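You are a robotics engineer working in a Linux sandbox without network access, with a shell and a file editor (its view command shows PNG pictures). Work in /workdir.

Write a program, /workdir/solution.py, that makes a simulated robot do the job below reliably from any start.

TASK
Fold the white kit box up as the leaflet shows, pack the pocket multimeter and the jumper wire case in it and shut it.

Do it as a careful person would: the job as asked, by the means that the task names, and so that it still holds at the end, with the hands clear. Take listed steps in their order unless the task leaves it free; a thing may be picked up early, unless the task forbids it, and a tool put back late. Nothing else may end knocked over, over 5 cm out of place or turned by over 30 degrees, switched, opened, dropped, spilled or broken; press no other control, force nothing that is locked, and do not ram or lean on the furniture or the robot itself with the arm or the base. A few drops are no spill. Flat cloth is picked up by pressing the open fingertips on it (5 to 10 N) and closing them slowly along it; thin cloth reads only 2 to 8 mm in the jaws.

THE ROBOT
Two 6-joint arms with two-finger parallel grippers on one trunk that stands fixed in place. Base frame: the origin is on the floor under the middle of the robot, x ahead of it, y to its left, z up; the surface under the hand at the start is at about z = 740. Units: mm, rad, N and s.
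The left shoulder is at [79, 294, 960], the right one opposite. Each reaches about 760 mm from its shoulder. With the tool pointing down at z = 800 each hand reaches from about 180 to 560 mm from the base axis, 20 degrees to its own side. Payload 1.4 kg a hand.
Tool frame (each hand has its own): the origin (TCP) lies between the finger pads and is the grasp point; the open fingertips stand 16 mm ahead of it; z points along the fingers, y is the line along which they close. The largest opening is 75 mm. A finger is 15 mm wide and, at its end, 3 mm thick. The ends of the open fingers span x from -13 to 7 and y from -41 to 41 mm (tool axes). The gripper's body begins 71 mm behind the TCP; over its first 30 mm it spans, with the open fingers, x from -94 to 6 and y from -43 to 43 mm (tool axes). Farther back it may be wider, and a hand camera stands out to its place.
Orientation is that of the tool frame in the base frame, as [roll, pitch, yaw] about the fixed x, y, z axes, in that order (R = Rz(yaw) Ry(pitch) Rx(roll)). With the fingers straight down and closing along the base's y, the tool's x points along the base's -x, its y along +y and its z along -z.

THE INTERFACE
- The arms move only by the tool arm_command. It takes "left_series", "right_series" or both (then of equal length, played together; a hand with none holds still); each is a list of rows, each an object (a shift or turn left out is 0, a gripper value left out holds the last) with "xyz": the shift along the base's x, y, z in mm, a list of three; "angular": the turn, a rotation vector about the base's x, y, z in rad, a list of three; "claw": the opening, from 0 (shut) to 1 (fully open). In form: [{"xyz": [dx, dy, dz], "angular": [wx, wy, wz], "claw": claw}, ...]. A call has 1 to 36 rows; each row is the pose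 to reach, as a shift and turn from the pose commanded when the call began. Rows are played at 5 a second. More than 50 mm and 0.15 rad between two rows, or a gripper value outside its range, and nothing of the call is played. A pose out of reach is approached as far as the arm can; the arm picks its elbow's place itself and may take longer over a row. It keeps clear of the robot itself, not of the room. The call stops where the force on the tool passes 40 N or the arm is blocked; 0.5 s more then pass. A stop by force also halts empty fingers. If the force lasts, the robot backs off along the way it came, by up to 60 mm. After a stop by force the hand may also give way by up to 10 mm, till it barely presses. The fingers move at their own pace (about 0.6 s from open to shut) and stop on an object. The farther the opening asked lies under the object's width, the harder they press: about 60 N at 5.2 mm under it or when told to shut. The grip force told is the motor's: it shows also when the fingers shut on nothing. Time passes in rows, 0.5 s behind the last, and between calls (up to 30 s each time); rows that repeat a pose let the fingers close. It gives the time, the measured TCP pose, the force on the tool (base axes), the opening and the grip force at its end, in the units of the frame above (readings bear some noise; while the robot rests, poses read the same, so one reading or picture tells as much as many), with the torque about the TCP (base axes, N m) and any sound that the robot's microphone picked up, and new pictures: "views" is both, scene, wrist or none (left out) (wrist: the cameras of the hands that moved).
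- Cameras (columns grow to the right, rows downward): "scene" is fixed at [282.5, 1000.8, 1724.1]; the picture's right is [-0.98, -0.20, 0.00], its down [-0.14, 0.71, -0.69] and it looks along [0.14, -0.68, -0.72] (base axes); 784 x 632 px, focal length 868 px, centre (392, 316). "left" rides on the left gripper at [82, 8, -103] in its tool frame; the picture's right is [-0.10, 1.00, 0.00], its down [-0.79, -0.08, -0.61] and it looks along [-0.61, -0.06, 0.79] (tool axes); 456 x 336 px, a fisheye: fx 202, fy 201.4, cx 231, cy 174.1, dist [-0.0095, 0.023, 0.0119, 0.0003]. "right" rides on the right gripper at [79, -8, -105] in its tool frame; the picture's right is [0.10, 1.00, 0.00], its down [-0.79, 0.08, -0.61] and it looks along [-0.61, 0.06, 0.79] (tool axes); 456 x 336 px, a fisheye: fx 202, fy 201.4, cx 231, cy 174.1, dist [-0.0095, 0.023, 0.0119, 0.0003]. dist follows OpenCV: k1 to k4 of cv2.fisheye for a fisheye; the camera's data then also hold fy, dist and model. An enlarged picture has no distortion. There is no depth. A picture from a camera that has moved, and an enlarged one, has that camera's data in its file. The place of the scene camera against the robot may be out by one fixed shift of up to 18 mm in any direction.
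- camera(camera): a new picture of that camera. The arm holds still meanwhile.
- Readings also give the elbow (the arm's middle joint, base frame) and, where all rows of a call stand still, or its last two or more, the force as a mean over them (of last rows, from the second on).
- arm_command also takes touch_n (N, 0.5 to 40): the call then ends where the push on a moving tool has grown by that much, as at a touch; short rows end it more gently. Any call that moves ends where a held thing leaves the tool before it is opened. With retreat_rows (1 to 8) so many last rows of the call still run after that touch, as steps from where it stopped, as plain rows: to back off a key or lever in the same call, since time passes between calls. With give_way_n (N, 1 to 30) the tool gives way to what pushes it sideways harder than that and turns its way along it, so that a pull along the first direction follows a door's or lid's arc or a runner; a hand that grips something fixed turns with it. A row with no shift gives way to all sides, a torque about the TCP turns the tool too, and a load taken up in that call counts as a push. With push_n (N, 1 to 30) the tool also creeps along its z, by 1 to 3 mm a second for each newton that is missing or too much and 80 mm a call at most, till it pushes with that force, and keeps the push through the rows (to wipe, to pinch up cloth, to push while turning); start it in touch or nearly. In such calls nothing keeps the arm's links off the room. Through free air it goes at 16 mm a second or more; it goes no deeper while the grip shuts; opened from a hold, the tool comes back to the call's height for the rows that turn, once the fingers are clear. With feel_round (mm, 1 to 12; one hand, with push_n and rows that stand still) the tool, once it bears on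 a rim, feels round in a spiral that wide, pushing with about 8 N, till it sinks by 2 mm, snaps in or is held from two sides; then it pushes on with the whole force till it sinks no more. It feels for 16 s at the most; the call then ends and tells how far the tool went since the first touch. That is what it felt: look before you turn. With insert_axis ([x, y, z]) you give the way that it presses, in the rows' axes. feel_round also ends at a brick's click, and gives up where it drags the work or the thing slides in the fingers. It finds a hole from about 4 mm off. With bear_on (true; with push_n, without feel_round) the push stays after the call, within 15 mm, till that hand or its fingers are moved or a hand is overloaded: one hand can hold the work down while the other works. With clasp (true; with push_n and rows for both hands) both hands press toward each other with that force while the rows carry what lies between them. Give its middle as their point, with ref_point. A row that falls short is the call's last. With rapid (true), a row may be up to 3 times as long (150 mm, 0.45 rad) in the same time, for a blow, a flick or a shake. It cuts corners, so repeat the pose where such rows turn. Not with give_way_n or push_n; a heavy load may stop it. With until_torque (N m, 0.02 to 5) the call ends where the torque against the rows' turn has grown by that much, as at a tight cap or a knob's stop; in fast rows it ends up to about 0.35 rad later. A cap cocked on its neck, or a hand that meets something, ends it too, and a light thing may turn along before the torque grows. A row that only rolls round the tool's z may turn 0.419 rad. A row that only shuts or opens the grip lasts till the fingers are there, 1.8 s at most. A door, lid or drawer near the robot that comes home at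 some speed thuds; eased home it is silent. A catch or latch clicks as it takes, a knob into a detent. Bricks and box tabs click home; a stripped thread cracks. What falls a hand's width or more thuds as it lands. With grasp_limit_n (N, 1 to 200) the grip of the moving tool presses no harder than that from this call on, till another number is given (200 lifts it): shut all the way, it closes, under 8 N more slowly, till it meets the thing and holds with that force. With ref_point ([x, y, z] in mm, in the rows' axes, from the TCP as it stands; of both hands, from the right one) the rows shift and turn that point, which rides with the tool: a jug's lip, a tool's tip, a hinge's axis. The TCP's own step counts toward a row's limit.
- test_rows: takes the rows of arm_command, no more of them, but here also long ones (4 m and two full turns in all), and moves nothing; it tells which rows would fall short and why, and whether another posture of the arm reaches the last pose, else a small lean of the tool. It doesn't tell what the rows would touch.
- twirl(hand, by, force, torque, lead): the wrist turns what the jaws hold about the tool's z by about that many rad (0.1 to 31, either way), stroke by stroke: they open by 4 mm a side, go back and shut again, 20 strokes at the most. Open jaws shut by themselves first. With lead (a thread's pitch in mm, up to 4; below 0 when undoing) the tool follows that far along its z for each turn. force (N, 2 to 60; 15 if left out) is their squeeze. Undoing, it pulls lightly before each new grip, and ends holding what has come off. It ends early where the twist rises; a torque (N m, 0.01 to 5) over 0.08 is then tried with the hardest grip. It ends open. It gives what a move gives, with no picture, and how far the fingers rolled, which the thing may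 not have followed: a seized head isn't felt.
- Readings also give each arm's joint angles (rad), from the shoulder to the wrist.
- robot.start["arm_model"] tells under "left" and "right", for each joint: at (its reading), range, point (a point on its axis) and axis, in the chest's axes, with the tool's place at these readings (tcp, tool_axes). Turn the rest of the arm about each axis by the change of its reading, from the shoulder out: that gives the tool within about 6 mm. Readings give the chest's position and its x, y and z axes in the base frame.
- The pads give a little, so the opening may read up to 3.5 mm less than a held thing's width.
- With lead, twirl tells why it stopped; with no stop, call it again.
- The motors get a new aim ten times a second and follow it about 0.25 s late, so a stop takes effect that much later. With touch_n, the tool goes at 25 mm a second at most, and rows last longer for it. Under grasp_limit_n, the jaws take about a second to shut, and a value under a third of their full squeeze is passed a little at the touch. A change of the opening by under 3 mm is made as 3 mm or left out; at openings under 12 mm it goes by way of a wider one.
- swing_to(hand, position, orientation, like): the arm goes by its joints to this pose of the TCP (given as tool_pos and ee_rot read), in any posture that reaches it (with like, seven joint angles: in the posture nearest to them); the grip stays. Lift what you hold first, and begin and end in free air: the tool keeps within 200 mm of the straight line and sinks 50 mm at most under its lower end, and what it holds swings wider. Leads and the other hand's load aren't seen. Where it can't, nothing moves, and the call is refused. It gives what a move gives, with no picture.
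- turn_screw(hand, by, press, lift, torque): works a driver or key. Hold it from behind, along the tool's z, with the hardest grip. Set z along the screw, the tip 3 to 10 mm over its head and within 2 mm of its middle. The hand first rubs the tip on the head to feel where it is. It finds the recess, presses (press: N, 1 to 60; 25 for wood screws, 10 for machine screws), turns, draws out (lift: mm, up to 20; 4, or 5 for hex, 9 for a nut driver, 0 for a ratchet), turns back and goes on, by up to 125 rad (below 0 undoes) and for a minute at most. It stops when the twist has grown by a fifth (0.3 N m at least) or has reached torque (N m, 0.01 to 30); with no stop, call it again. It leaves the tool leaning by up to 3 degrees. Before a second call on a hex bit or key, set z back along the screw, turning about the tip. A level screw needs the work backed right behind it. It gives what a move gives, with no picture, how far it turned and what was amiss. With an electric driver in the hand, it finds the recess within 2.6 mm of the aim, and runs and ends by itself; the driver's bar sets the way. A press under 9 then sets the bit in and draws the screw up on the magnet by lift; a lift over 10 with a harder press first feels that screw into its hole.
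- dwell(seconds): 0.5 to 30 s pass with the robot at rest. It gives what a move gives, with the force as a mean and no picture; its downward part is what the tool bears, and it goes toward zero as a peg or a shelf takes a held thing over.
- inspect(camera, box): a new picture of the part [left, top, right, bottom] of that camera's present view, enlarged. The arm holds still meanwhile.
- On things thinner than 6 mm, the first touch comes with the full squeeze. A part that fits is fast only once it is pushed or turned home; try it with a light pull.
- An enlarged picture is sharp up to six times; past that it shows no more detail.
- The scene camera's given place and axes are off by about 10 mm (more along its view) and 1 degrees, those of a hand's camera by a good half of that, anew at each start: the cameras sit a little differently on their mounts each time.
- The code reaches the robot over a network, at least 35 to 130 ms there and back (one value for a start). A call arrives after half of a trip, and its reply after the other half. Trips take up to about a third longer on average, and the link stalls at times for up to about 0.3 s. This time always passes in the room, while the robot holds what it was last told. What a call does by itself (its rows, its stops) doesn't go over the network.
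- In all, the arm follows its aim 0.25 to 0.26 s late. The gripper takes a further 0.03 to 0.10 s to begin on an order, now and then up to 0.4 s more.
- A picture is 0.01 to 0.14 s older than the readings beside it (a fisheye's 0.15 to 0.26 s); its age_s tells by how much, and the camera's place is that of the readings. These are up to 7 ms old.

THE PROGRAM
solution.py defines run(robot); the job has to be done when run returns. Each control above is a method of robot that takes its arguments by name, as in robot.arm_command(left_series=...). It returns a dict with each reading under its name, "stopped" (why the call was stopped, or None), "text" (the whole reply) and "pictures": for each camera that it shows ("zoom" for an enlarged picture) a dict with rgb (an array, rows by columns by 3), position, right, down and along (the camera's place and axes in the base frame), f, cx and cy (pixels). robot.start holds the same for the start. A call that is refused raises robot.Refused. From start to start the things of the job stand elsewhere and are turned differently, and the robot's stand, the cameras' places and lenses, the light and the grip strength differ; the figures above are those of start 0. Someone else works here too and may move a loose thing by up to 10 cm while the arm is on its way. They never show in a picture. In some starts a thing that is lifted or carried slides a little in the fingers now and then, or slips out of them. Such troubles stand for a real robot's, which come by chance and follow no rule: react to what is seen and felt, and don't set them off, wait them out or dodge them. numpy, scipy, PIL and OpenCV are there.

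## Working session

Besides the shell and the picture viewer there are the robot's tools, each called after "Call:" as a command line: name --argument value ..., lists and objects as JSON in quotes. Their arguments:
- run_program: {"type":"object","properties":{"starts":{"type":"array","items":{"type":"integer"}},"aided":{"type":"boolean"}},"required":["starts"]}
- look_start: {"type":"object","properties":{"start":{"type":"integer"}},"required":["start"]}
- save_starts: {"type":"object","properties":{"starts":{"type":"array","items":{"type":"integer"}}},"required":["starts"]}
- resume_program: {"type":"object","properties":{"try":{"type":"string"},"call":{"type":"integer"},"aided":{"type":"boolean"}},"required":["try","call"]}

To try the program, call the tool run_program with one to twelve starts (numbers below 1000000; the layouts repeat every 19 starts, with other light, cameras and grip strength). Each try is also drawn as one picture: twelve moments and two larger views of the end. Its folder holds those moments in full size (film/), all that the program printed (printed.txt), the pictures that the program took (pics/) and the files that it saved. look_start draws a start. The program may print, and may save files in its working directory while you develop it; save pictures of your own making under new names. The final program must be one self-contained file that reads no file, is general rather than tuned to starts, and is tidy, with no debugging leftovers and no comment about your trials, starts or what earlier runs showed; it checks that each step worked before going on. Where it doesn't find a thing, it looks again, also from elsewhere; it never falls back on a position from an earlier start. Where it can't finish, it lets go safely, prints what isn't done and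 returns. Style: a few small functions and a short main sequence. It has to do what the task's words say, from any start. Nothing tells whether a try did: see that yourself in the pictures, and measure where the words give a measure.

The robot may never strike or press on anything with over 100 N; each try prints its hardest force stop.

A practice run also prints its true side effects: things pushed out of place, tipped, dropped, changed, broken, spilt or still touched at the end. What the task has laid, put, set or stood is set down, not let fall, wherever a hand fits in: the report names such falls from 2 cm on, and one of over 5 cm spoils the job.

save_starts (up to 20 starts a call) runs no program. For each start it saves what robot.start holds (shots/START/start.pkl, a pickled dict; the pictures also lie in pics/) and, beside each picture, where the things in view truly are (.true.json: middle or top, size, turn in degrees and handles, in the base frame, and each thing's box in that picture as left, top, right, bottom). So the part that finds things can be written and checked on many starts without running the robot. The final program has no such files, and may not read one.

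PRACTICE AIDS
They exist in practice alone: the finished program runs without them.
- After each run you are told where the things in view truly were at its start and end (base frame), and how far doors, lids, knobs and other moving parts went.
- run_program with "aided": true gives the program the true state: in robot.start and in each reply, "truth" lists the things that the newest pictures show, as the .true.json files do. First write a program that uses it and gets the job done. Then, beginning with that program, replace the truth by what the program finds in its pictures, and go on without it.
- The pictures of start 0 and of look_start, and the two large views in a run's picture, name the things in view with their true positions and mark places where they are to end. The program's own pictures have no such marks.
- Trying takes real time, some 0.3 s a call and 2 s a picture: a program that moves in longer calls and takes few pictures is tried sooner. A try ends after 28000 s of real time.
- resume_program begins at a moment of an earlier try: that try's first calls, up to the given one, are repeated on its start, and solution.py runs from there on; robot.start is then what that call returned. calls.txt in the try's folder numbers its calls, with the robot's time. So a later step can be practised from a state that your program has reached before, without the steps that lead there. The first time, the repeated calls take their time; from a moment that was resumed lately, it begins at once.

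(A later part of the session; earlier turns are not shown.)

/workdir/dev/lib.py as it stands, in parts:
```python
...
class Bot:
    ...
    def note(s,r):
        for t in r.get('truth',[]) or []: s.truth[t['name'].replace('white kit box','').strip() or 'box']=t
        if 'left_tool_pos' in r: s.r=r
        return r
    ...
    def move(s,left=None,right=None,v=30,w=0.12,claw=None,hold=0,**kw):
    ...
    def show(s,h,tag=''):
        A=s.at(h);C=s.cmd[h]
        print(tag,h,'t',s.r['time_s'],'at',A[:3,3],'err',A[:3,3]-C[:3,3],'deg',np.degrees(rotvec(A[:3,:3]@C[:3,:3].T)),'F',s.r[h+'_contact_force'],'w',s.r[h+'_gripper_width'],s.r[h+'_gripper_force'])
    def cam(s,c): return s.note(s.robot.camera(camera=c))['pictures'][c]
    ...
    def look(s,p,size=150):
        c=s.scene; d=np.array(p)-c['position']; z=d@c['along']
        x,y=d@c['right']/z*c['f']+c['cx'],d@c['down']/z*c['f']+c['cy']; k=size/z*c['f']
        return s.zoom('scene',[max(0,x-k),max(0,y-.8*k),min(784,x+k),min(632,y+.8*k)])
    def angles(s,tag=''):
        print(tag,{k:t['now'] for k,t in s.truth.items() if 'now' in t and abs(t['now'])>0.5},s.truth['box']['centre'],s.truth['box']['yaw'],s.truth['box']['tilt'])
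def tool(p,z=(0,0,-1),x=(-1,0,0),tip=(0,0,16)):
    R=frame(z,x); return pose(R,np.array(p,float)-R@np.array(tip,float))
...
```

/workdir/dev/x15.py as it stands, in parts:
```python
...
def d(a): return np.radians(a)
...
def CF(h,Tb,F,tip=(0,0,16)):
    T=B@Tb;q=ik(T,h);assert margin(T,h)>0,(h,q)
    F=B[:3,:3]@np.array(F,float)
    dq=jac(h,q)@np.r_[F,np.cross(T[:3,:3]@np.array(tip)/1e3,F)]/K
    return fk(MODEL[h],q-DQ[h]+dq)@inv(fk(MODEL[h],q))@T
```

```bash
cd /workdir; cat dev/x15.py dev/model.py dev/fit0.py dev/body.py; cat solution.py; cat mont.py
```

```text
from lib import *
DQ={'left':np.radians([0.04,0.5,-0.45,0.28,-0.65,-5.03]),'right':np.radians([-1.16,2.22,-2.56,3.6,0.17,-3.37])}
MODEL=pickle.load(open('/workdir/shots/15/start.pkl','rb'))['arm_model']
B=pose(rot([0,0,np.radians(4.7)]),[408,105,740])
def C(h,Tb):
    T=B@Tb; q=ik(T,h)
    assert margin(T,h)>0,(h,q)
    return fk(MODEL[h],q-DQ[h])@inv(fk(MODEL[h],q))@T
def true(b,h,tip=(0,0,16)):
    T=b.at(h);q=ik(T,h)
    return app(inv(B)@fk(MODEL[h],q+DQ[h])@inv(fk(MODEL[h],q))@T,tip)
def d(a): return np.radians(a)
K=np.array([70,70,70,10,10,10.])
def jac(h,q):
    T=fk(MODEL[h],q)
    return np.array([np.r_[(fk(MODEL[h],q+e)[:3,3]-T[:3,3])/1e3,rotvec(fk(MODEL[h],q+e)[:3,:3]@T[:3,:3].T)]/1e-5 for e in np.eye(6)*1e-5])
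def CF(h,Tb,F,tip=(0,0,16)):
    T=B@Tb;q=ik(T,h);assert margin(T,h)>0,(h,q)
    F=B[:3,:3]@np.array(F,float)
    dq=jac(h,q)@np.r_[F,np.cross(T[:3,:3]@np.array(tip)/1e3,F)]/K
    return fk(MODEL[h],q-DQ[h]+dq)@inv(fk(MODEL[h],q))@T
import numpy as np
from kin import *
TH=3.0
def sym(half): return half+[(-u,v) for u,v in half[::-1]]
def mir(p): return [(-u,v) for u,v in p[::-1]]
SIDE=[(96.6,-78.2),(143.5,-78.2),(143.5,78.2),(96.6,78.2)]
FEAR=[(98.8,-78.2),(98.8,-137.1),(131.0,-137.1),(141.4,-116.5),(141.4,-78.2)]
BEAR=[(99.5,78.2),(141.5,78.2),(141.5,112.7),(131.2,132.4),(99.5,132.4)]
WING=[(91.8,134.8),(98.3,136),(106.7,141.2),(113.6,149),(122.4,163.3),(129.9,178.5),(129.9,259.9),(91.8,275.3)]
# name: parent, axis, pivot, outline
PANELS={
'base':(None,None,None,sym([(96.6,-81.6),(96.6,81.6)])),
'right side':('base',(0,-1,0),(96.6,0),SIDE),'left side':('base',(0,1,0),(-96.6,0),mir(SIDE)),
'right front ear':('right side',(-1,0,0),(0,-78.2),FEAR),'left front ear':('left side',(-1,0,0),(0,-78.2),mir(FEAR)),
'right back ear':('right side',(1,0,0),(0,78.2),BEAR),'left back ear':('left side',(1,0,0),(0,78.2),mir(BEAR)),
'front wall':('base',(-1,0,0),(0,-81.6),sym([(97,-128.5),(97,-81.6)])),
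'wall top':('front wall',(-1,0,0),(0,-128.5),sym([(93,-135.3),(93,-128.5)])),
'inner wall':('wall top',(-1,0,0),(0,-135.3),sym([(35.5,-179),(37,-182),(69,-182),(70.5,-179),(89.7,-179),(92.8,-135.3)])),
'back wall':('base',(1,0,0),(0,81.6),sym([(96.4,81.6),(96.4,128.7)])),
'lid':('back wall',(1,0,0),(0,128.7),sym([(92.5,128.7),(92.5,281.7)])),
'right lid wing':('lid',(0,-1,0),(91.8,0),WING),'left lid wing':('lid',(0,1,0),(-91.8,0),mir(WING)),
'lid flap':('lid',(1,0,0),(0,281.7),sym([(86.5,281.7),(75,320)])),
}
SLOT=[(34.7,-76.8),(70.9,-76.8),(70.9,-72.5),(34.7,-72.5)]
def frames(ang):
    F={}
    for k,(par,ax,pv,_) in PANELS.items():
        F[k]=np.eye(4) if par is None else F[par]@turn(ax,np.radians(ang.get(k,0)),(*pv,TH/2))
    return F
def inside(poly,q):
    poly=np.array(poly);a=poly[None];b=np.roll(poly,-1,0)[None];x=q[:,0,None];y=q[:,1,None]
    with np.errstate(all='ignore'):
        c=((a[...,1]>y)!=(b[...,1]>y))&(x<(b[...,0]-a[...,0])*(y-a[...,1])/(b[...,1]-a[...,1])+a[...,0])
    return c.sum(1)%2==1
def edges(step=4):
    """free-edge samples: panel name, point, outward normal, edge id"""
    out=[]
    polys=[(k,v[3],1) for k,v in PANELS.items()]+[('base',SLOT,-1),('base',mir(SLOT),-1)]
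    for k,poly,sg in polys:
        P=np.array(poly,float);Q=np.roll(P,-1,0)
        area=np.sum(P[:,0]*Q[:,1]-P[:,1]*Q[:,0])
        for j,(a,b) in enumerate(zip(P,Q)):
            L=np.linalg.norm(b-a);t=(b-a)/L;n=np.array([t[1],-t[0]])*np.sign(area)*sg
            m=max(1,int((L-2)/step))
            for s in (np.arange(m)+.5)/m:
                p=a+t*(1+s*(L-2))
                if sg>0 and any(inside(v[3],(p+n*.3)[None])[0] for v in PANELS.values()): continue
                out.append((k,p,n,(k,j,sg)))
    return out
import pickle,cv2,sys
from model import *
from scipy.ndimage import map_coordinates
from scipy.optimize import least_squares
np.set_printoptions(suppress=True,precision=2,linewidth=200)
E=edges(3)
P=np.array([[*e[1],TH] for e in E]);N=np.array([[*e[2],0] for e in E])
def campose(c):
    U,_,V=np.linalg.svd(np.stack([c['right'],c['down'],c['along']],1)); return pose(U@V,c['position'])
def proj(c,q):
    if c.get('model')=='fisheye':
        r=np.hypot(q[:,0],q[:,1]);t=np.arctan2(r,q[:,2]);k=c['dist'];td=t*(1+k[0]*t**2+k[1]*t**4+k[2]*t**6+k[3]*t**8)
        return np.stack([c['f']*q[:,0]/r*td+c['cx'],c['fy']*q[:,1]/r*td+c['cy']],1)
    return np.stack([c['f']*q[:,0]/q[:,2]+c['cx'],c['f']*q[:,1]/q[:,2]+c['cy']],1)
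def fit(c,M,ranges=(40,25,12,6,4,3),off=-.5):
    im=cv2.GaussianBlur(c['rgb'].astype('f4'),(0,0),.8); g=im[...,0]; h,w=g.shape
    chroma=(im[...,1]-im[...,0])/(im[...,1]+im[...,0]+1)
    for R in ranges:
        q=app(M,P);p=proj(c,q);tn=proj(c,app(M,P+np.cross(N,[0,0,1])))-p
        n=np.stack([tn[:,1],-tn[:,0]],1);n/=np.linalg.norm(n,axis=1)[:,None]
        sc=np.sum((proj(c,app(M,P+N))-p)*n,1); n*=np.sign(sc)[:,None]; sc=abs(sc)
        s=np.arange(-R-3,R+3.01,.5)
        xy=p[:,None]+n[:,None]*s[None,:,None]+off
        ok=(q[:,2]>20)&(xy[...,0].min(1)>0)&(xy[...,0].max(1)<w-1)&(xy[...,1].min(1)>0)&(xy[...,1].max(1)<h-1)
        v=map_coordinates(g,[xy[...,1],xy[...,0]],order=1); ch=map_coordinates(chroma,[xy[...,1],xy[...,0]],order=1)
        d=(v[:,:-2]-v[:,2:]); d[:,:5]=0;d[:,-5:]=0
        if R>5:
            d=d*(np.roll(ch,-8,1)[:,1:-1]>0.05)
        k=np.clip(np.argmax(d*np.exp(-.5*(s[1:-1]/R)**2*.5),1),1,d.shape[1]-2);i=np.arange(len(k))
        a,b,cc=d[i,k-1],d[i,k],d[i,k+1]
        e=s[k+1]+.5*np.clip(.5*(a-cc)/np.minimum(a-2*b+cc,-1e-6),-.5,.5)
        ok&=(b>12)
        tgt=(p+n*e[:,None])[ok];nn=n[ok]
        def res(x): return np.sum((proj(c,app(pose(rot(x[:3]),x[3:])@M,P[ok]))-tgt)*nn,1)
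        if ok.sum()<20: return M,None
        x=least_squares(lambda x:np.r_[res(x),x[:3]*5,x[3:]*.02],np.zeros(6),loss='cauchy',f_scale=max(.4,R/8),x_scale=[.01]*3+[1]*3).x
        r=res(x);M=pose(rot(x[:3]),x[3:])@M
    return M,(np.where(ok)[0],-r/sc[ok],r,sc[ok])
def draw(c,M):
    im=c['rgb'][...,::-1].copy();q=app(M,P)
    for p in proj(c,q[q[:,2]>20]):
        if np.abs(p).max()<2000: cv2.circle(im,tuple(np.round(p-.5).astype(int)),1,(0,0,255),-1)
    return im
if __name__=='__main__':
    D=pickle.load(open('../runs/005_start15/data.pkl','rb'))
    B=pose(rot([0,0,np.radians(4.7)]),[408,105,740])
    from collections import defaultdict
    acc=defaultdict(list);ims=[]
    for d in D:
        c=d['zoom'];C=campose(c)
        M,info=fit(c,inv(C)@B)
        if info is None: print('fail');continue
        M2,info2=fit(d['pic'],inv(campose(d['pic']))@C@M,(4,3,2))
        Ct=B@inv(M); Ct2=B@inv(M2); T=reading(d['r'],d['h']); Tt=Ct@inv(C)@T; Tt2=Ct2@inv(campose(d['pic']))@T
        d['Tt']=Tt;d['Tt2']=Tt2; d['n']=len(info[0])
        print(d['h'],len(info[0]),np.median(abs(info[2])).round(2),'dp',Tt[:3,3]-T[:3,3],'dR',np.degrees(rotvec(Tt[:3,:3]@T[:3,:3].T)),'| fish',Tt2[:3,3]-Tt[:3,3],np.degrees(rotvec(Tt2[:3,:3]@Tt[:3,:3].T)),np.median(abs(info2[2])).round(2))
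        for i,e,s in zip(info[0],info[1],info[3]):
            if s>1.3: acc[E[i][3]].append(e)
        ims.append(draw(c,M))
    for k,v in acc.items(): print(k,len(v),np.round(np.median(v),2),end='; ')
    cv2.imwrite('../m.png',np.vstack([np.hstack([cv2.resize(i,(400,400),interpolation=cv2.INTER_AREA) for i in ims[k:k+4]]) for k in (0,4,14,18)]))
    pickle.dump(D,open('d5.pkl','wb'))
    print({k:v for k,v in D[0]['zoom'].items() if k!='rgb'},{k:v for k,v in D[0]['pic'].items() if k!='rgb'})
from kin import *
from scipy.spatial import ConvexHull
import itertools
def frames(T,h):
    s=1 if h=='left' else -1
    x,z=T[:3,0],T[:3,2];W=T[:3,3]-LT*z-OFF*x;w=W-[60,300*s,960]
    rad=unit([w[0],w[1],0]);n=np.array([-rad[1],rad[0],0]);dd=unit(z-(z@n)*n)
    q=ik(T,h);E=np.array([60,300*s,960])+rad*(20+L1*np.sin(q[1]))+np.array([0,0,L1*np.cos(q[1])])
    a=np.cross(dd,n); J4=W-L3*dd
    f=unit(J4-E)
    return T,pose(np.stack([a,-n,dd],1)*[1,1,1],W),pose(np.stack([np.cross(f,n),-n,f],1),J4)
def box(x0,x1,y0,y1,z0,z1): return np.array(list(itertools.product((x0,x1),(y0,y1),(z0,z1))),float)
def cyl(ax,c,r,a,b,n=10):
    t=np.arange(n)*2*np.pi/n;o=[i for i in range(3) if i!=ax];P=np.zeros((2,n,3))
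    P[...,o[0]]=c[0]+r*np.cos(t);P[...,o[1]]=c[1]+r*np.sin(t);P[0,:,ax]=a;P[1,:,ax]=b
    return P.reshape(-1,3)
X0=dict(m=2,fy=22,fx=-94,px0=-94,px1=6,py=43,pz=-88,r6=29,a5=88,r5=30,y4a=-35,y4b=35,r4=30,cx=92,cz=-115,cr=13,bx=-95,a4=65,fw=25)
def parts(h,w,X=X0):
    s=1 if h=='left' else -1
    out=[]
    for g in (1,-1):
        m=np.array([1,g,1]);o=np.array([0,w/2,0])
        out.append(('finger',0,(np.array([(-9,0,16),(6,0,16),(-9,3,16),(6,3,16),(6,0,-25),(6,13,-25),(-36,0,-25),(-36,10,-25)])+o)*m))
        out.append(('heel',0,(np.array([(6,0,-25),(6,13,-25),(-36,0,-25),(-36,10,-25),(X['fx'],0,-55),(X['fx'],X['fy'],-55),(6,X['fy'],-55),(6,0,-66),(6,X['fy'],-66),(X['fx'],0,-66),(X['fx'],X['fy'],-66)])+o)*m))
    out.append(('plate',0,box(X['px0'],X['px1'],-X['py'],X['py'],X['pz'],-71)))
    out.append(('motor',0,cyl(2,(-44.5,0),X['r6'],-195,-88)))
    out.append(('plug',0,box(X['bx'],-70,-12,12,-112,-88)))
    out.append(('stalk',0,box(-20,80,-4+4*s,4+4*s,X['cz']-4,X['cz']+4)))
    c=X['cr'];out.append(('cam',0,box(-c,c,-c,c,-c,c)@rot([0,-.66,0]).T+[X['cx'],8*s,X['cz']]))
    out.append(('m5',1,cyl(0,(0,0),X['r5'],30,X['a5'])))
    out.append(('m4',1,cyl(1,(0,-74),X['r4'],X['y4a'],X['y4b'])))
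    out.append(('link4',1,box(20,X['a4'],-25,25,-65,-25)))
    out.append(('fore',2,box(-25,35,-X['fw'],X['fw'],-200,-20)))
    return out
def prep(P,step=12):
    out=[]
    for name,f,V in P:
        H=ConvexHull(V);pts=[V]
        for i,j in {tuple(sorted((t[k],t[(k+1)%3]))) for t in H.simplices for k in range(3)}:
            n=int(np.linalg.norm(V[i]-V[j])/step)
            if n>1: pts.append(V[i]+(V[j]-V[i])*(np.arange(1,n)/n)[:,None])
        out.append((name,f,np.vstack(pts),np.unique(H.equations.round(5),axis=0),V.mean(0),np.linalg.norm(V-V.mean(0),axis=1).max()))
    return out
def gap(FA,PA,FB,PB):
    best=(60,'','')
    for a in PA:
        ca=app(FA[a[1]],a[4])
        for b in PB:
            if np.linalg.norm(ca-app(FB[b[1]],b[4]))-a[5]-b[5]>best[0]: continue
            M=inv(FB[b[1]])@FA[a[1]]
            d=min((app(M,a[2])@b[3][:,:3].T+b[3][:,3]).max(1).min(),(app(inv(M),b[2])@a[3][:,:3].T+a[3][:,3]).max(1).min())
            if d<best[0]: best=(d,a[0],b[0])
    return best
import sys; sys.path.insert(0,'/workdir/dev')
from x15 import *
def run(robot):
    b=Bot(robot); b.scene=robot.start['pictures']['scene']
    W=62
    def Lh(phi,z=3,f=0,at=W/2,u=-86):
        a=-d(phi)
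        T=tool([u,0,z],(np.sin(a),0,-np.cos(a)),(0,1,0),tip=(-1,W/2,16))
        return CF('left',T,(0,0,-f),(-1,at,16))
    def see(tag): b.cam('left'); b.angles(tag)
    b.move(left=Lh(-3,80),v=45,claw=W/75)
    b.move(left=[Lh(-3,10),Lh(-3,3),Lh(-3,3,10,10),Lh(-3,3,22,W/2-4)],v=8,w=.04)
    b.move(left=b.cmd['left'],claw=0,hold=8,grasp_limit_n=10)
    b.move(left=[Lh(p,3,22) for p in (10,20,30,35)],v=6,w=.03,hold=2); b.show('left'); see('pinched')
    b.move(left=b.cmd['left'],claw=1,hold=4); see('released')
    b.move(left=[Lh(35,3,0),Lh(35,60,0),Lh(0,80,0,u=-120)],v=20)
    def Rh(z,f=0): return CF('right',tool([50,-50,z],(0.0,0.7,-1),(-1,-.3,0)),(0,0,-f))
    a=d(40); tip=(-1,-37.5,16)
    def P(u,z): return C('left',tool([u,40,z],(np.sin(a),0,-np.cos(a)),(0,1,0),tip=tip))
    b.move(left=P(-160,60),v=45); see('rest')
    b.move(right=Rh(60),claw=0,v=45,grasp_limit_n=200)
    b.move(right=[Rh(10),Rh(4),Rh(4,15)],v=10,hold=2)
    b.move(left=[P(-155,10),P(-152,4)],v=15)
    b.move(left=[P(-135,5),P(-128,12)],v=3); see('under')
    def arc(t,r=33): return P(-96.6-r*np.cos(d(t))-1.5*np.sin(d(t)),1.5+r*np.sin(d(t))-1.5*np.cos(d(t)))
    last=25
    for t in (60,90,90,120,140,165,165):
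        b.move(left=[arc(x) for x in np.arange(last,t+1,5)],v=6,hold=2); b.show('left',t); print(b.r['left_mean force']); see(f'push {t}')
        last=max(10,t-65)
        b.move(left=[arc(x) for x in np.arange(t,last-1,-5)],v=6,hold=2); see(f'back')
        if t in (90,165): b.note(robot.dwell(seconds=20)); see('waited')
import sys
from PIL import Image, ImageDraw
def mont(files,out,cols=3,w=600):
    ims=[Image.open(f).convert('RGB') for f in files]
    h=max(int(i.height*w/i.width) for i in ims)
    W=Image.new('RGB',(w*cols,h*((len(ims)+cols-1)//cols)))
    for k,(i,f) in enumerate(zip(ims,files)):
        j=i.resize((w,int(i.height*w/i.width)),Image.LANCZOS)
        ImageDraw.Draw(j).text((3,3),f.split('/')[-1],fill=(255,255,0))
        W.paste(j,(k%cols*w,k//cols*h))
    W.save(out)
if __name__=='__main__':
    mont(sys.argv[3:],'m.png',int(sys.argv[1]),int(sys.argv[2]))
```

View /workdir/runs/013_start15/film.png

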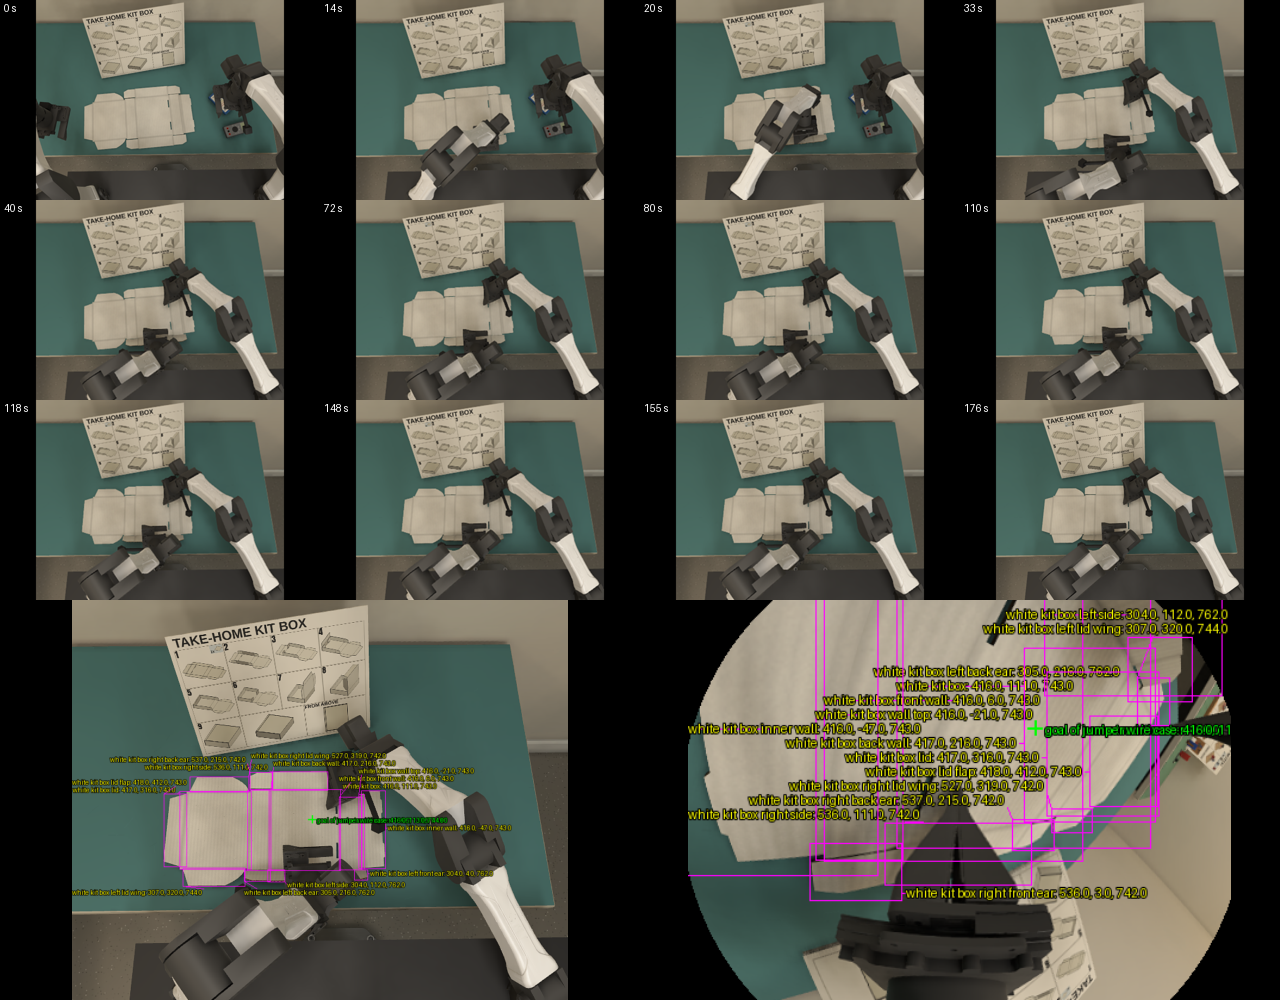

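```bash
cd /workdir; cat runs/013_start15/printed.txt | cut -c1-220; ls runs/013_start15/pics | head -50; ls pics start0/pics; cat shots/15/pics/000_scene.true.json | head -c 6000
```

```text
 left t 20.3 at [298.4 100.7 770.3] err [-31.8  11.4  61.1] deg [5.6 9.5 3.4] F [2.2, -2.3, 20.2] w 43.4 7.9
pinched {'left side': 38.9} [407.0, 105.0, 741.0] 5.0 0
released {'left side': 18.0} [407.0, 105.0, 741.0] 5.0 0
rest {'left side': 18.0} [408.0, 105.0, 741.0] 5.0 0
under {'left side': 21.6} [408.0, 105.0, 741.0] 5.0 0
60 left t 40.3 at [295.1 141.1 794.9] err [-11.4   1.4 -10.5] deg [-0.3  2.8 -0.5] F [-1.4, -0.9, -2.7] w 75.0 0.5
[-1.85, -0.35, -4.18]
push 60 {'left side': 37.4} [408.0, 106.0, 742.0] 5.0 0
back {'left side': 20.3} [408.0, 106.0, 741.0] 5.0 0
90 left t 48.0 at [304.2 148.6 796.4] err [-18.5   7.5 -14.2] deg [ 1.2  4.7 -0.8] F [-4.6, -0.6, -1.2] w 75.0 0.3
[-4.63, 0.44, -1.33]
push 90 {'left side': 42.8} [411.0, 109.0, 741.0] 2.0 0
back {'left side': 24.0} [411.0, 109.0, 741.0] 2.0 0
waited {'left side': 23.9} [411.0, 109.0, 741.0] 2.0 0
90 left t 76.3 at [304.5 145.3 797.1] err [-18.2   4.2 -13.5] deg [ 0.7  4.7 -0.9] F [-4.8, 1.2, -1.2] w 75.0 0.4
[-5.36, 0.73, -0.5]
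push 90 {'left side': 42.8} [411.0, 109.0, 741.0] 2.0 0
back {'left side': 23.6} [412.0, 110.0, 741.0] 2.0 0
waited {'left side': 23.6} [412.0, 110.0, 741.0] 2.0 0
120 left t 105.9 at [318.  150.  792.9] err [-21.2   7.5 -14.1] deg [ 1.5  5.5 -1.1] F [-4.3, 1.0, -0.4] w 75.0 0.3
[-5.55, 0.75, 0.72]
push 120 {'left side': 50.6} [413.0, 111.0, 741.0] 1.0 0
back {'left side': 37.6} [414.0, 111.0, 741.0] 1.0 0
140 left t 114.4 at [325.8 151.2 785.4] err [-22.5   8.  -14.7] deg [ 1.5  5.6 -1.4] F [-5.7, 0.4, -0.7] w 75.0 0.6
[-5.34, 0.4, 0.54]
push 140 {'left side': 51.4} [414.0, 112.0, 741.0] 0.0 0
back {'left side': 45.3, 'right side': 1.0} [414.0, 111.0, 741.0] 0.0 0
165 left t 123.1 at [333.5 150.8 776.6] err [-21.9   7.  -11.3] deg [ 1.8  5.2 -1.4] F [-5.0, 0.4, 2.1] w 75.0 0.1
[-5.94, 0.08, 3.17]
push 165 {'left side': 51.5, 'right side': 1.0} [415.0, 111.0, 741.0] 0.0 0
back {'left side': 48.5, 'right side': 1.6} [415.0, 111.0, 743.0] 0.0 1
waited {'left side': 48.7, 'right side': 1.5} [415.0, 111.0, 743.0] 0.0 1
165 left t 151.5 at [334.8 151.9 776.8] err [-20.6   8.1 -11.1] deg [ 2.   5.1 -1.5] F [-5.8, 1.7, 1.3] w 75.0 0.2
[-6.69, 1.29, 3.16]
push 165 {'left side': 51.3, 'right side': 1.4} [416.0, 112.0, 741.0] 0.0 0
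back {'left side': 48.8, 'right side': 1.5} [416.0, 111.0, 743.0] 0.0 1
waited {'left side': 48.8, 'right side': 1.5} [416.0, 111.0, 743.0] 0.0 1
000_left.json
000_left.png
000_right.json
000_right.png
000_scene.json
000_scene.png
008_left.json
008_left.png
010_left.json
010_left.png
014_left.json
014_left.png
020_left.json
020_left.png
023_left.json
023_left.png
025_left.json
025_left.png
028_left.json
028_left.png
030_left.json
030_left.png
033_left.json
033_left.png
035_left.json
035_left.png
038_left.json
038_left.png
041_left.json
041_left.png
043_left.json
043_left.png
046_left.json
046_left.png
048_left.json
048_left.png
051_left.json
051_left.png
053_left.json
053_left.png
056_left.json
056_left.png
059_left.json
059_left.png
061_left.json
061_left.png
063_left.json
063_left.png
067_left.json
067_left.png
pics:

start0/pics:
000_left.json
000_left.png
000_right.json
000_right.png
000_scene.json
000_scene.png
{"time_s": 0.0, "things": [{"name": "white kit box", "centre": [408.0, 105.0, 741.0], "size": [193.0, 163.0, 3.0], "yaw": 5.0, "tilt": 0, "foot_top_z": [740.0, 743.0], "box": [313, 300, 434, 438]}, {"name": "pocket multimeter", "centre": [339.0, -268.0, 751.0], "size": [54.0, 108.0, 23.0], "yaw": -165.0, "tilt": 0, "foot_top_z": [740.0, 763.0], "box": [590, 382, 659, 437]}, {"name": "white kit box inside", "top": [408.0, 107.0, 743.0], "size": [166.0, 126.0], "yaw": 5.0}, {"name": "jumper wire case", "centre": [467.0, -211.0, 749.0], "size": [50.0, 115.0, 18.0], "yaw": 131.0, "tilt": 0, "foot_top_z": [740.0, 758.0], "box": [544, 293, 615, 364]}, {"name": "white kit box inner wall", "centre": [421.0, -53.0, 741.0], "handles": [[422.0, -68.0, 741.0]], "moves": "turns", "axis": [-1.0, -0.08, 0.0], "pivot": [419.0, -30.0, 741.0], "now": 0.0, "shut_open": [90.0, 0.0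], "box": [455, 298, 502, 421]}, {"name": "white kit box wall top", "centre": [419.0, -26.0, 741.0], "moves": "turns", "axis": [-1.0, -0.08, 0.0], "pivot": [419.0, -23.0, 741.0], "now": -0.0, "shut_open": [90.0, 0.0], "box": [451, 299, 471, 421]}, {"name": "white kit box left front ear", "centre": [297.0, -12.0, 741.0], "handles": [[309.0, -34.0, 741.0]], "moves": "turns", "axis": [-1.0, -0.08, 0.0], "pivot": [294.0, 17.0, 741.0], "now": -0.0, "shut_open": [90.0, 0.0], "box": [432, 425, 477, 458]}, {"name": "white kit box lid flap", "centre": [383.0, 405.0, 741.0], "handles": [[382.0, 417.0, 741.0]], "moves": "turns", "axis": [1.0, 0.08, 0.0], "pivot": [385.0, 386.0, 741.0], "now": 0.0, "shut_open": [90.0, 0.0], "box": [152, 327, 180, 444]}, {"name": "white kit box front wall", "centre": [417.0, 0.0, 741.0], "moves": "turns", "axis": [-1.0, -0.08, 0.0], "pivot": [415.0, 24.0, 741.0], "now": -0.0, "shut_open": [90.0, 0.0], "box": [420, 297, 468, 427]}, {"name": "white kit box left lid wing", "centre": [281.0, 304.0, 741.0], "handles": [[268.0, 313.0, 741.0]], "moves": "turns", "axis": [-0.08, 1.0, 0.0], "pivot": [300.0, 302.0, 741.0], "now": 0.0, "shut_open": [90.0, 0.0], "box": [184, 437, 283, 474]}, {"name": "white kit box lid", "centre": [391.0, 310.0, 741.0], "moves": "turns", "axis": [1.0, 0.08, 0.0], "pivot": [398.0, 234.0, 741.0], "now": 0.0, "shut_open": [90.0, 0.0], "box": [179, 315, 287, 448]}, {"name": "white kit box right front ear", "centre": [537.0, 8.0, 741.0], "handles": [[534.0, -15.0, 741.0]], "moves": "turns", "axis": [-1.0, -0.08, 0.0], "pivot": [535.0, 37.0, 741.0], "now": -0.0, "shut_open": [90.0, 0.0], "box": [415, 271, 456, 299]}, {"name": "white kit box left back ear", "centre": [280.0, 200.0, 741.0], "handles": [[288.0, 221.0, 741.0]], "moves": "turns",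 "axis": [1.0, 0.08, 0.0], "pivot": [281.0, 173.0, 741.0], "now": 0.0, "shut_open": [90.0, 0.0], "box": [285, 439, 325, 471]}, {"name": "white kit box left side", "centre": [288.0, 95.0, 741.0], "moves": "turns", "axis": [-0.08, 1.0, 0.0], "pivot": [312.0, 97.0, 741.0], "now": 0.0, "shut_open": [90.0, 0.0], "box": [323, 426, 436, 470]}, {"name": "white kit box right lid wing", "centre": [501.0, 322.0, 741.0], "handles": [[513.0, 334.0, 741.0]], "moves": "turns", "axis": [0.08, -1.0, 0.0], "pivot": [483.0, 318.0, 741.0], "now": 0.0, "shut_open": [90.0, 0.0], "box": [184, 294, 277, 323]}, {"name": "white kit box back wall", "centre": [399.0, 210.0, 741.0], "moves": "turns", "axis": [1.0, 0.08, 0.0], "pivot": [401.0, 187.0, 741.0], "now": -0.0, "shut_open": [90.0, 0.0], "box": [281, 310, 321, 440]}]}
```

```bash
cd /workdir; ls runs/002_start0/pics runs/003_start15/pics runs/004_start14/pics | tr '\n' ' '; python mont.py 5 300 runs/003_start15/pics/*zoom.png
```

```text
runs/002_start0/pics: 000_left.json 000_left.png 000_right.json 000_right.png 000_scene.json 000_scene.png 001_zoom.json 001_zoom.png 002_zoom.json 002_zoom.png 003_zoom.json 003_zoom.png 004_zoom.json 004_zoom.png 005_zoom.json 005_zoom.png 006_zoom.json 006_zoom.png 007_zoom.json 007_zoom.png  runs/003_start15/pics: 000_left.json 000_left.png 000_right.json 000_right.png 000_scene.json 000_scene.png 001_zoom.json 001_zoom.png 002_zoom.json 002_zoom.png 003_zoom.json 003_zoom.png 004_zoom.json 004_zoom.png 005_zoom.json 005_zoom.png 006_zoom.json 006_zoom.png 007_zoom.json 007_zoom.png 008_zoom.json 008_zoom.png 009_zoom.json 009_zoom.png 010_zoom.json 010_zoom.png  runs/004_start14/pics: 000_left.json 000_left.png 000_right.json 000_right.png 000_scene.json 000_scene.png 001_left.json 001_left.png 002_zoom.json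 002_zoom.png 003_left.json 003_left.png 005_zoom.json 005_zoom.png 006_left.json 006_left.png 007_zoom.json 007_zoom.png 008_zoom.json 008_zoom.png 009_left.json 009_left.png 011_zoom.json 011_zoom.png 012_left.json 012_left.png 013_zoom.json 013_zoom.png 014_zoom.json 014_zoom.png 
```

View /workdir/m.png

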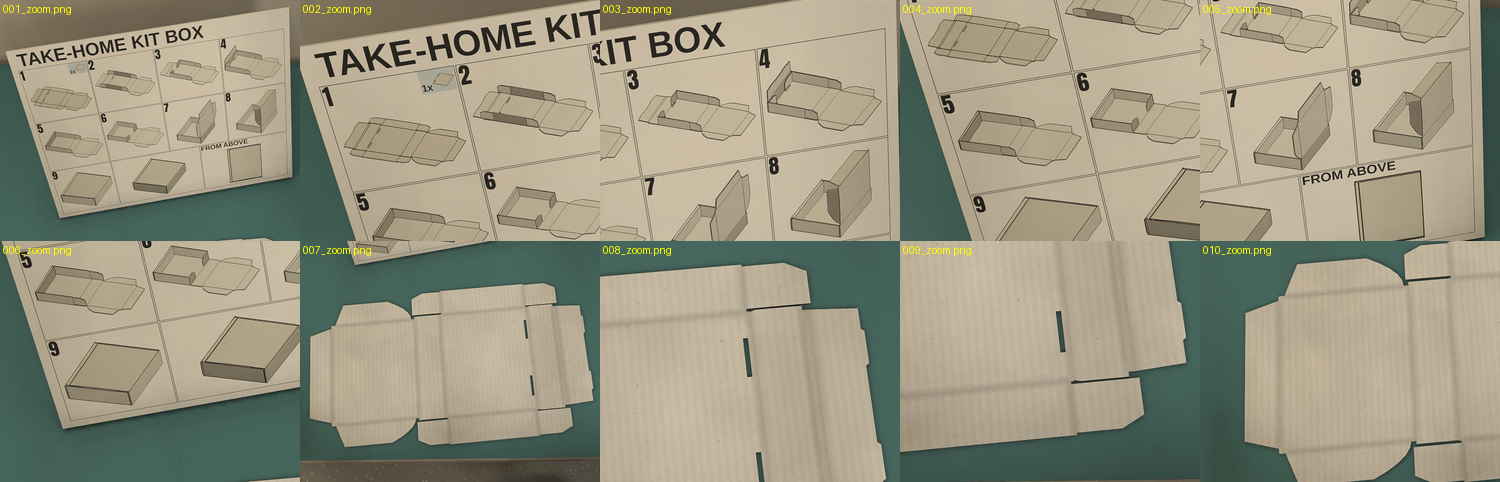

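```bash
cd /workdir; cat runs/013_start15/calls.txt | head -14 | cut -c1-150; cat > solution.py <<'E'
import sys; sys.path.insert(0,'/workdir/dev')
from x15 import *
def run(robot):
    b=Bot(robot); b.scene=robot.start['pictures']['scene']
    W=62
    def Lh(phi,z=3,f=0,at=W/2,u=-86):
        a=-d(phi)
        T=tool([u,0,z],(np.sin(a),0,-np.cos(a)),(0,1,0),tip=(-1,W/2,16))
        return CF('left',T,(0,0,-f),(-1,at,16))
    def see(tag): b.cam('left'); b.angles(tag)
    b.move(left=Lh(-3,80),v=45,claw=W/75)
    b.move(left=[Lh(-3,10),Lh(-3,3),Lh(-3,3,10,10),Lh(-3,3,22,W/2-4)],v=8,w=.04)
    b.move(left=b.cmd['left'],claw=0,hold=8,grasp_limit_n=10)
    b.move(left=[Lh(p,3,22) for p in (10,20,30,35)],v=6,w=.03,hold=2); b.show('left'); see('pinched')
    b.move(left=b.cmd['left'],claw=1,hold=4); see('released')
    b.move(left=[Lh(35,3,0),Lh(35,60,0),Lh(0,80,0,u=-120)],v=20)
    def G(al,s,f=0):
        a=d(al); e=np.array([-np.cos(a),0,np.sin(a)])
        return CF('left',tool(np.array([-96.6,0,1.5])+s*e,-e,(0,1,0)),(0,0,-f))
    b.move(left=G(50,80),claw=62/75,v=40); see('rest')
    b.move(left=G(50,30),v=10,hold=2); see('in')
    b.move(left=G(50,30),claw=0,hold=6,grasp_limit_n=200); b.show('left'); see('gripped'); b.look([330,105,760],120)
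    last=50
    for t in (70,90,110,120,130,140,150):
        b.move(left=[G(x,30,2) for x in np.arange(last,t+1,5)],v=10,hold=2); b.show('left',t); see(f'turn {t}')
        if t>=90:
            b.move(left=b.cmd['left'],claw=1,hold=5); see('open')
            if t in (90,120): b.note(robot.dwell(seconds=20)); see('waited')
            b.move(left=b.cmd['left'],claw=0,hold=5); see('shut')
        last=t
E
```

```text
1 3.0 s arm_command
2 7.2 s arm_command
3 14.3 s arm_command
4 20.3 s arm_command
5 20.4 s camera
6 22.2 s arm_command
7 22.2 s camera
8 25.4 s arm_command
9 27.2 s arm_command
10 27.3 s camera
11 29.3 s arm_command
12 33.5 s arm_command
13 35.0 s arm_command
14 37.6 s arm_command
```

Call:
run_program --starts '[15]' --aided true

```text
start 15: the program crashed; ended at 27 s after 9 calls; force stops 0; side effects: none; picture: runs/014_start15/film.png
truly, at the start (base frame, mm): white kit box middle [408.0, 105.0, 741.0], turned 5.0 degrees; pocket multimeter middle [339.0, -268.0, 751.0], turned -165.0 degrees; white kit box inside top [408.0, 107.0, 743.0], turned 5.0 degrees; jumper wire case middle [467.0, -211.0, 749.0], turned 131.0 degrees; white kit box inner wall middle [421.0, -53.0, 741.0], turned to 0.0 degrees (shut 90.0, open 0.0); white kit box wall top middle [419.0, -26.0, 741.0], turned to -0.0 degrees (shut 90.0, open 0.0); white kit box left front ear middle [297.0, -12.0, 741.0], turned to -0.0 degrees (shut 90.0, open 0.0); white kit box lid flap middle [383.0, 405.0, 741.0], turned to 0.0 degrees (shut 90.0, open 0.0); white kit box front wall middle [417.0, 0.0, 741.0], turned to -0.0 degrees (shut 90.0, open 0.0); white kit box left lid wing middle [281.0, 304.0, 741.0], turned to 0.0 degrees (shut 90.0,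 open 0.0); white kit box lid middle [391.0, 310.0, 741.0], turned to 0.0 degrees (shut 90.0, open 0.0); white kit box right front ear middle [537.0, 8.0, 741.0], turned to -0.0 degrees (shut 90.0, open 0.0); white kit box left back ear middle [280.0, 200.0, 741.0], turned to 0.0 degrees (shut 90.0, open 0.0); white kit box left side middle [288.0, 95.0, 741.0], turned to 0.0 degrees (shut 90.0, open 0.0); white kit box right lid wing middle [501.0, 322.0, 741.0], turned to 0.0 degrees (shut 90.0, open 0.0); white kit box back wall middle [399.0, 210.0, 741.0], turned to -0.0 degrees (shut 90.0, open 0.0)
truly, at the end (base frame, mm): white kit box middle [408.0, 105.0, 742.0], turned 5.0 degrees; pocket multimeter middle [339.0, -268.0, 751.0], turned -165.0 degrees; white kit box inside top [408.0, 107.0, 743.0], turned 5.0 degrees; jumper wire case middle [467.0, -211.0, 749.0], turned 131.0 degrees; white kit box left side middle [289.0, 96.0, 749.0], turned to 18.0 degrees (shut 90.0, open 0.0); white kit box left back ear middle [281.0, 200.0, 749.0], turned to 0.1 degrees (shut 90.0, open 0.0); white kit box left front ear middle [298.0, -11.0, 749.0], turned to 0.1 degrees (shut 90.0, open 0.0); white kit box back wall middle [399.0, 210.0, 742.0], turned to -0.0 degrees (shut 90.0, open 0.0); white kit box front wall middle [417.0, 1.0, 742.0], turned to 0.0 degrees (shut 90.0, open 0.0); white kit box wall top middle [419.0, -26.0, 742.0], turned to -0.0 degrees (shut 90.0, open 0.0); white kit box left lid wing middle [281.0, 304.0, 742.0], turned to 0.0 degrees (shut 90.0, open 0.0); white kit box inner wall middle [421.0, -53.0, 742.0], turned to -0.0 degrees (shut 90.0, open 0.0); white kit box lid middle [391.0, 310.0, 741.0], turned to 0.0 degrees (shut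 90.0, open 0.0); white kit box right side middle [528.0, 115.0, 742.0], turned to 0.0 degrees (shut 90.0, open 0.0); white kit box right back ear middle [519.0, 220.0, 742.0], turned to 0.0 degrees (shut 90.0, open 0.0); white kit box right front ear middle [536.0, 8.0, 742.0], turned to 0.0 degrees (shut 90.0, open 0.0)
truly, parts that move: white kit box inner wall turns from 90 (shut) to 0 (open) degrees: 0 at the start, 0 to 0 on the way, -0 at the end; white kit box wall top turns from 90 (shut) to 0 (open) degrees: -0 at the start, -0 to -0 on the way, -0 at the end; white kit box left front ear turns from 90 (shut) to 0 (open) degrees: -0 at the start, -0 to 0.1 on the way, 0.1 at the end; white kit box lid flap turns from 90 (shut) to 0 (open) degrees: 0 at the start, 0 to 0 on the way, 0 at the end; white kit box front wall turns from 90 (shut) to 0 (open) degrees: -0 at the start, -0 to -0 on the way, 0 at the end; white kit box left lid wing turns from 90 (shut) to 0 (open) degrees: 0 at the start, 0 to 0 on the way, 0 at the end; white kit box lid turns from 90 (shut) to 0 (open) degrees: 0 at the start, -0.1 to 0 on the way, 0 at the end; white kit box right front ear turns from 90 (shut) to 0 (open) degrees: -0 at the start, -0 to -0 on the way, 0 at the end
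 left t 20.3 at [298.4 100.7 770.3] err [-31.8  11.4  61.1] deg [5.6 9.5 3.4] F [2.2, -2.3, 20.2] w 43.4 7.9
pinched {'left side': 38.9} [407.0, 105.0, 741.0] 5.0 0
released {'left side': 18.0} [407.0, 105.0, 741.0] 5.0 0
Traceback (most recent call last):
  File "solution.py", line 20, in run
    b.move(left=G(50,80),claw=62/75,v=40); see('rest')
    ~~~~~~^^^^^^^^^^^^^^^^^^^^^^^^^^^^^^^
  File "/workdir/dev/lib.py", line 39, in move
    if 'out of reach' in r['text']: raise RuntimeError([l for l in r['text'].split('\n') if 'reach' in l])
                                    ^^^^^^^^^^^^^^^^^^^^^^^^^^^^^^^^^^^^^^^^^^^^^^^^^^^^^^^^^^^^^^^^^^^^^^
RuntimeError: ["left hand out of reach, approached as far as the arm can: row 6 (row 6: the arm would meet the robot's body; short by 5.0 mm and 0.157 rad)"]
```

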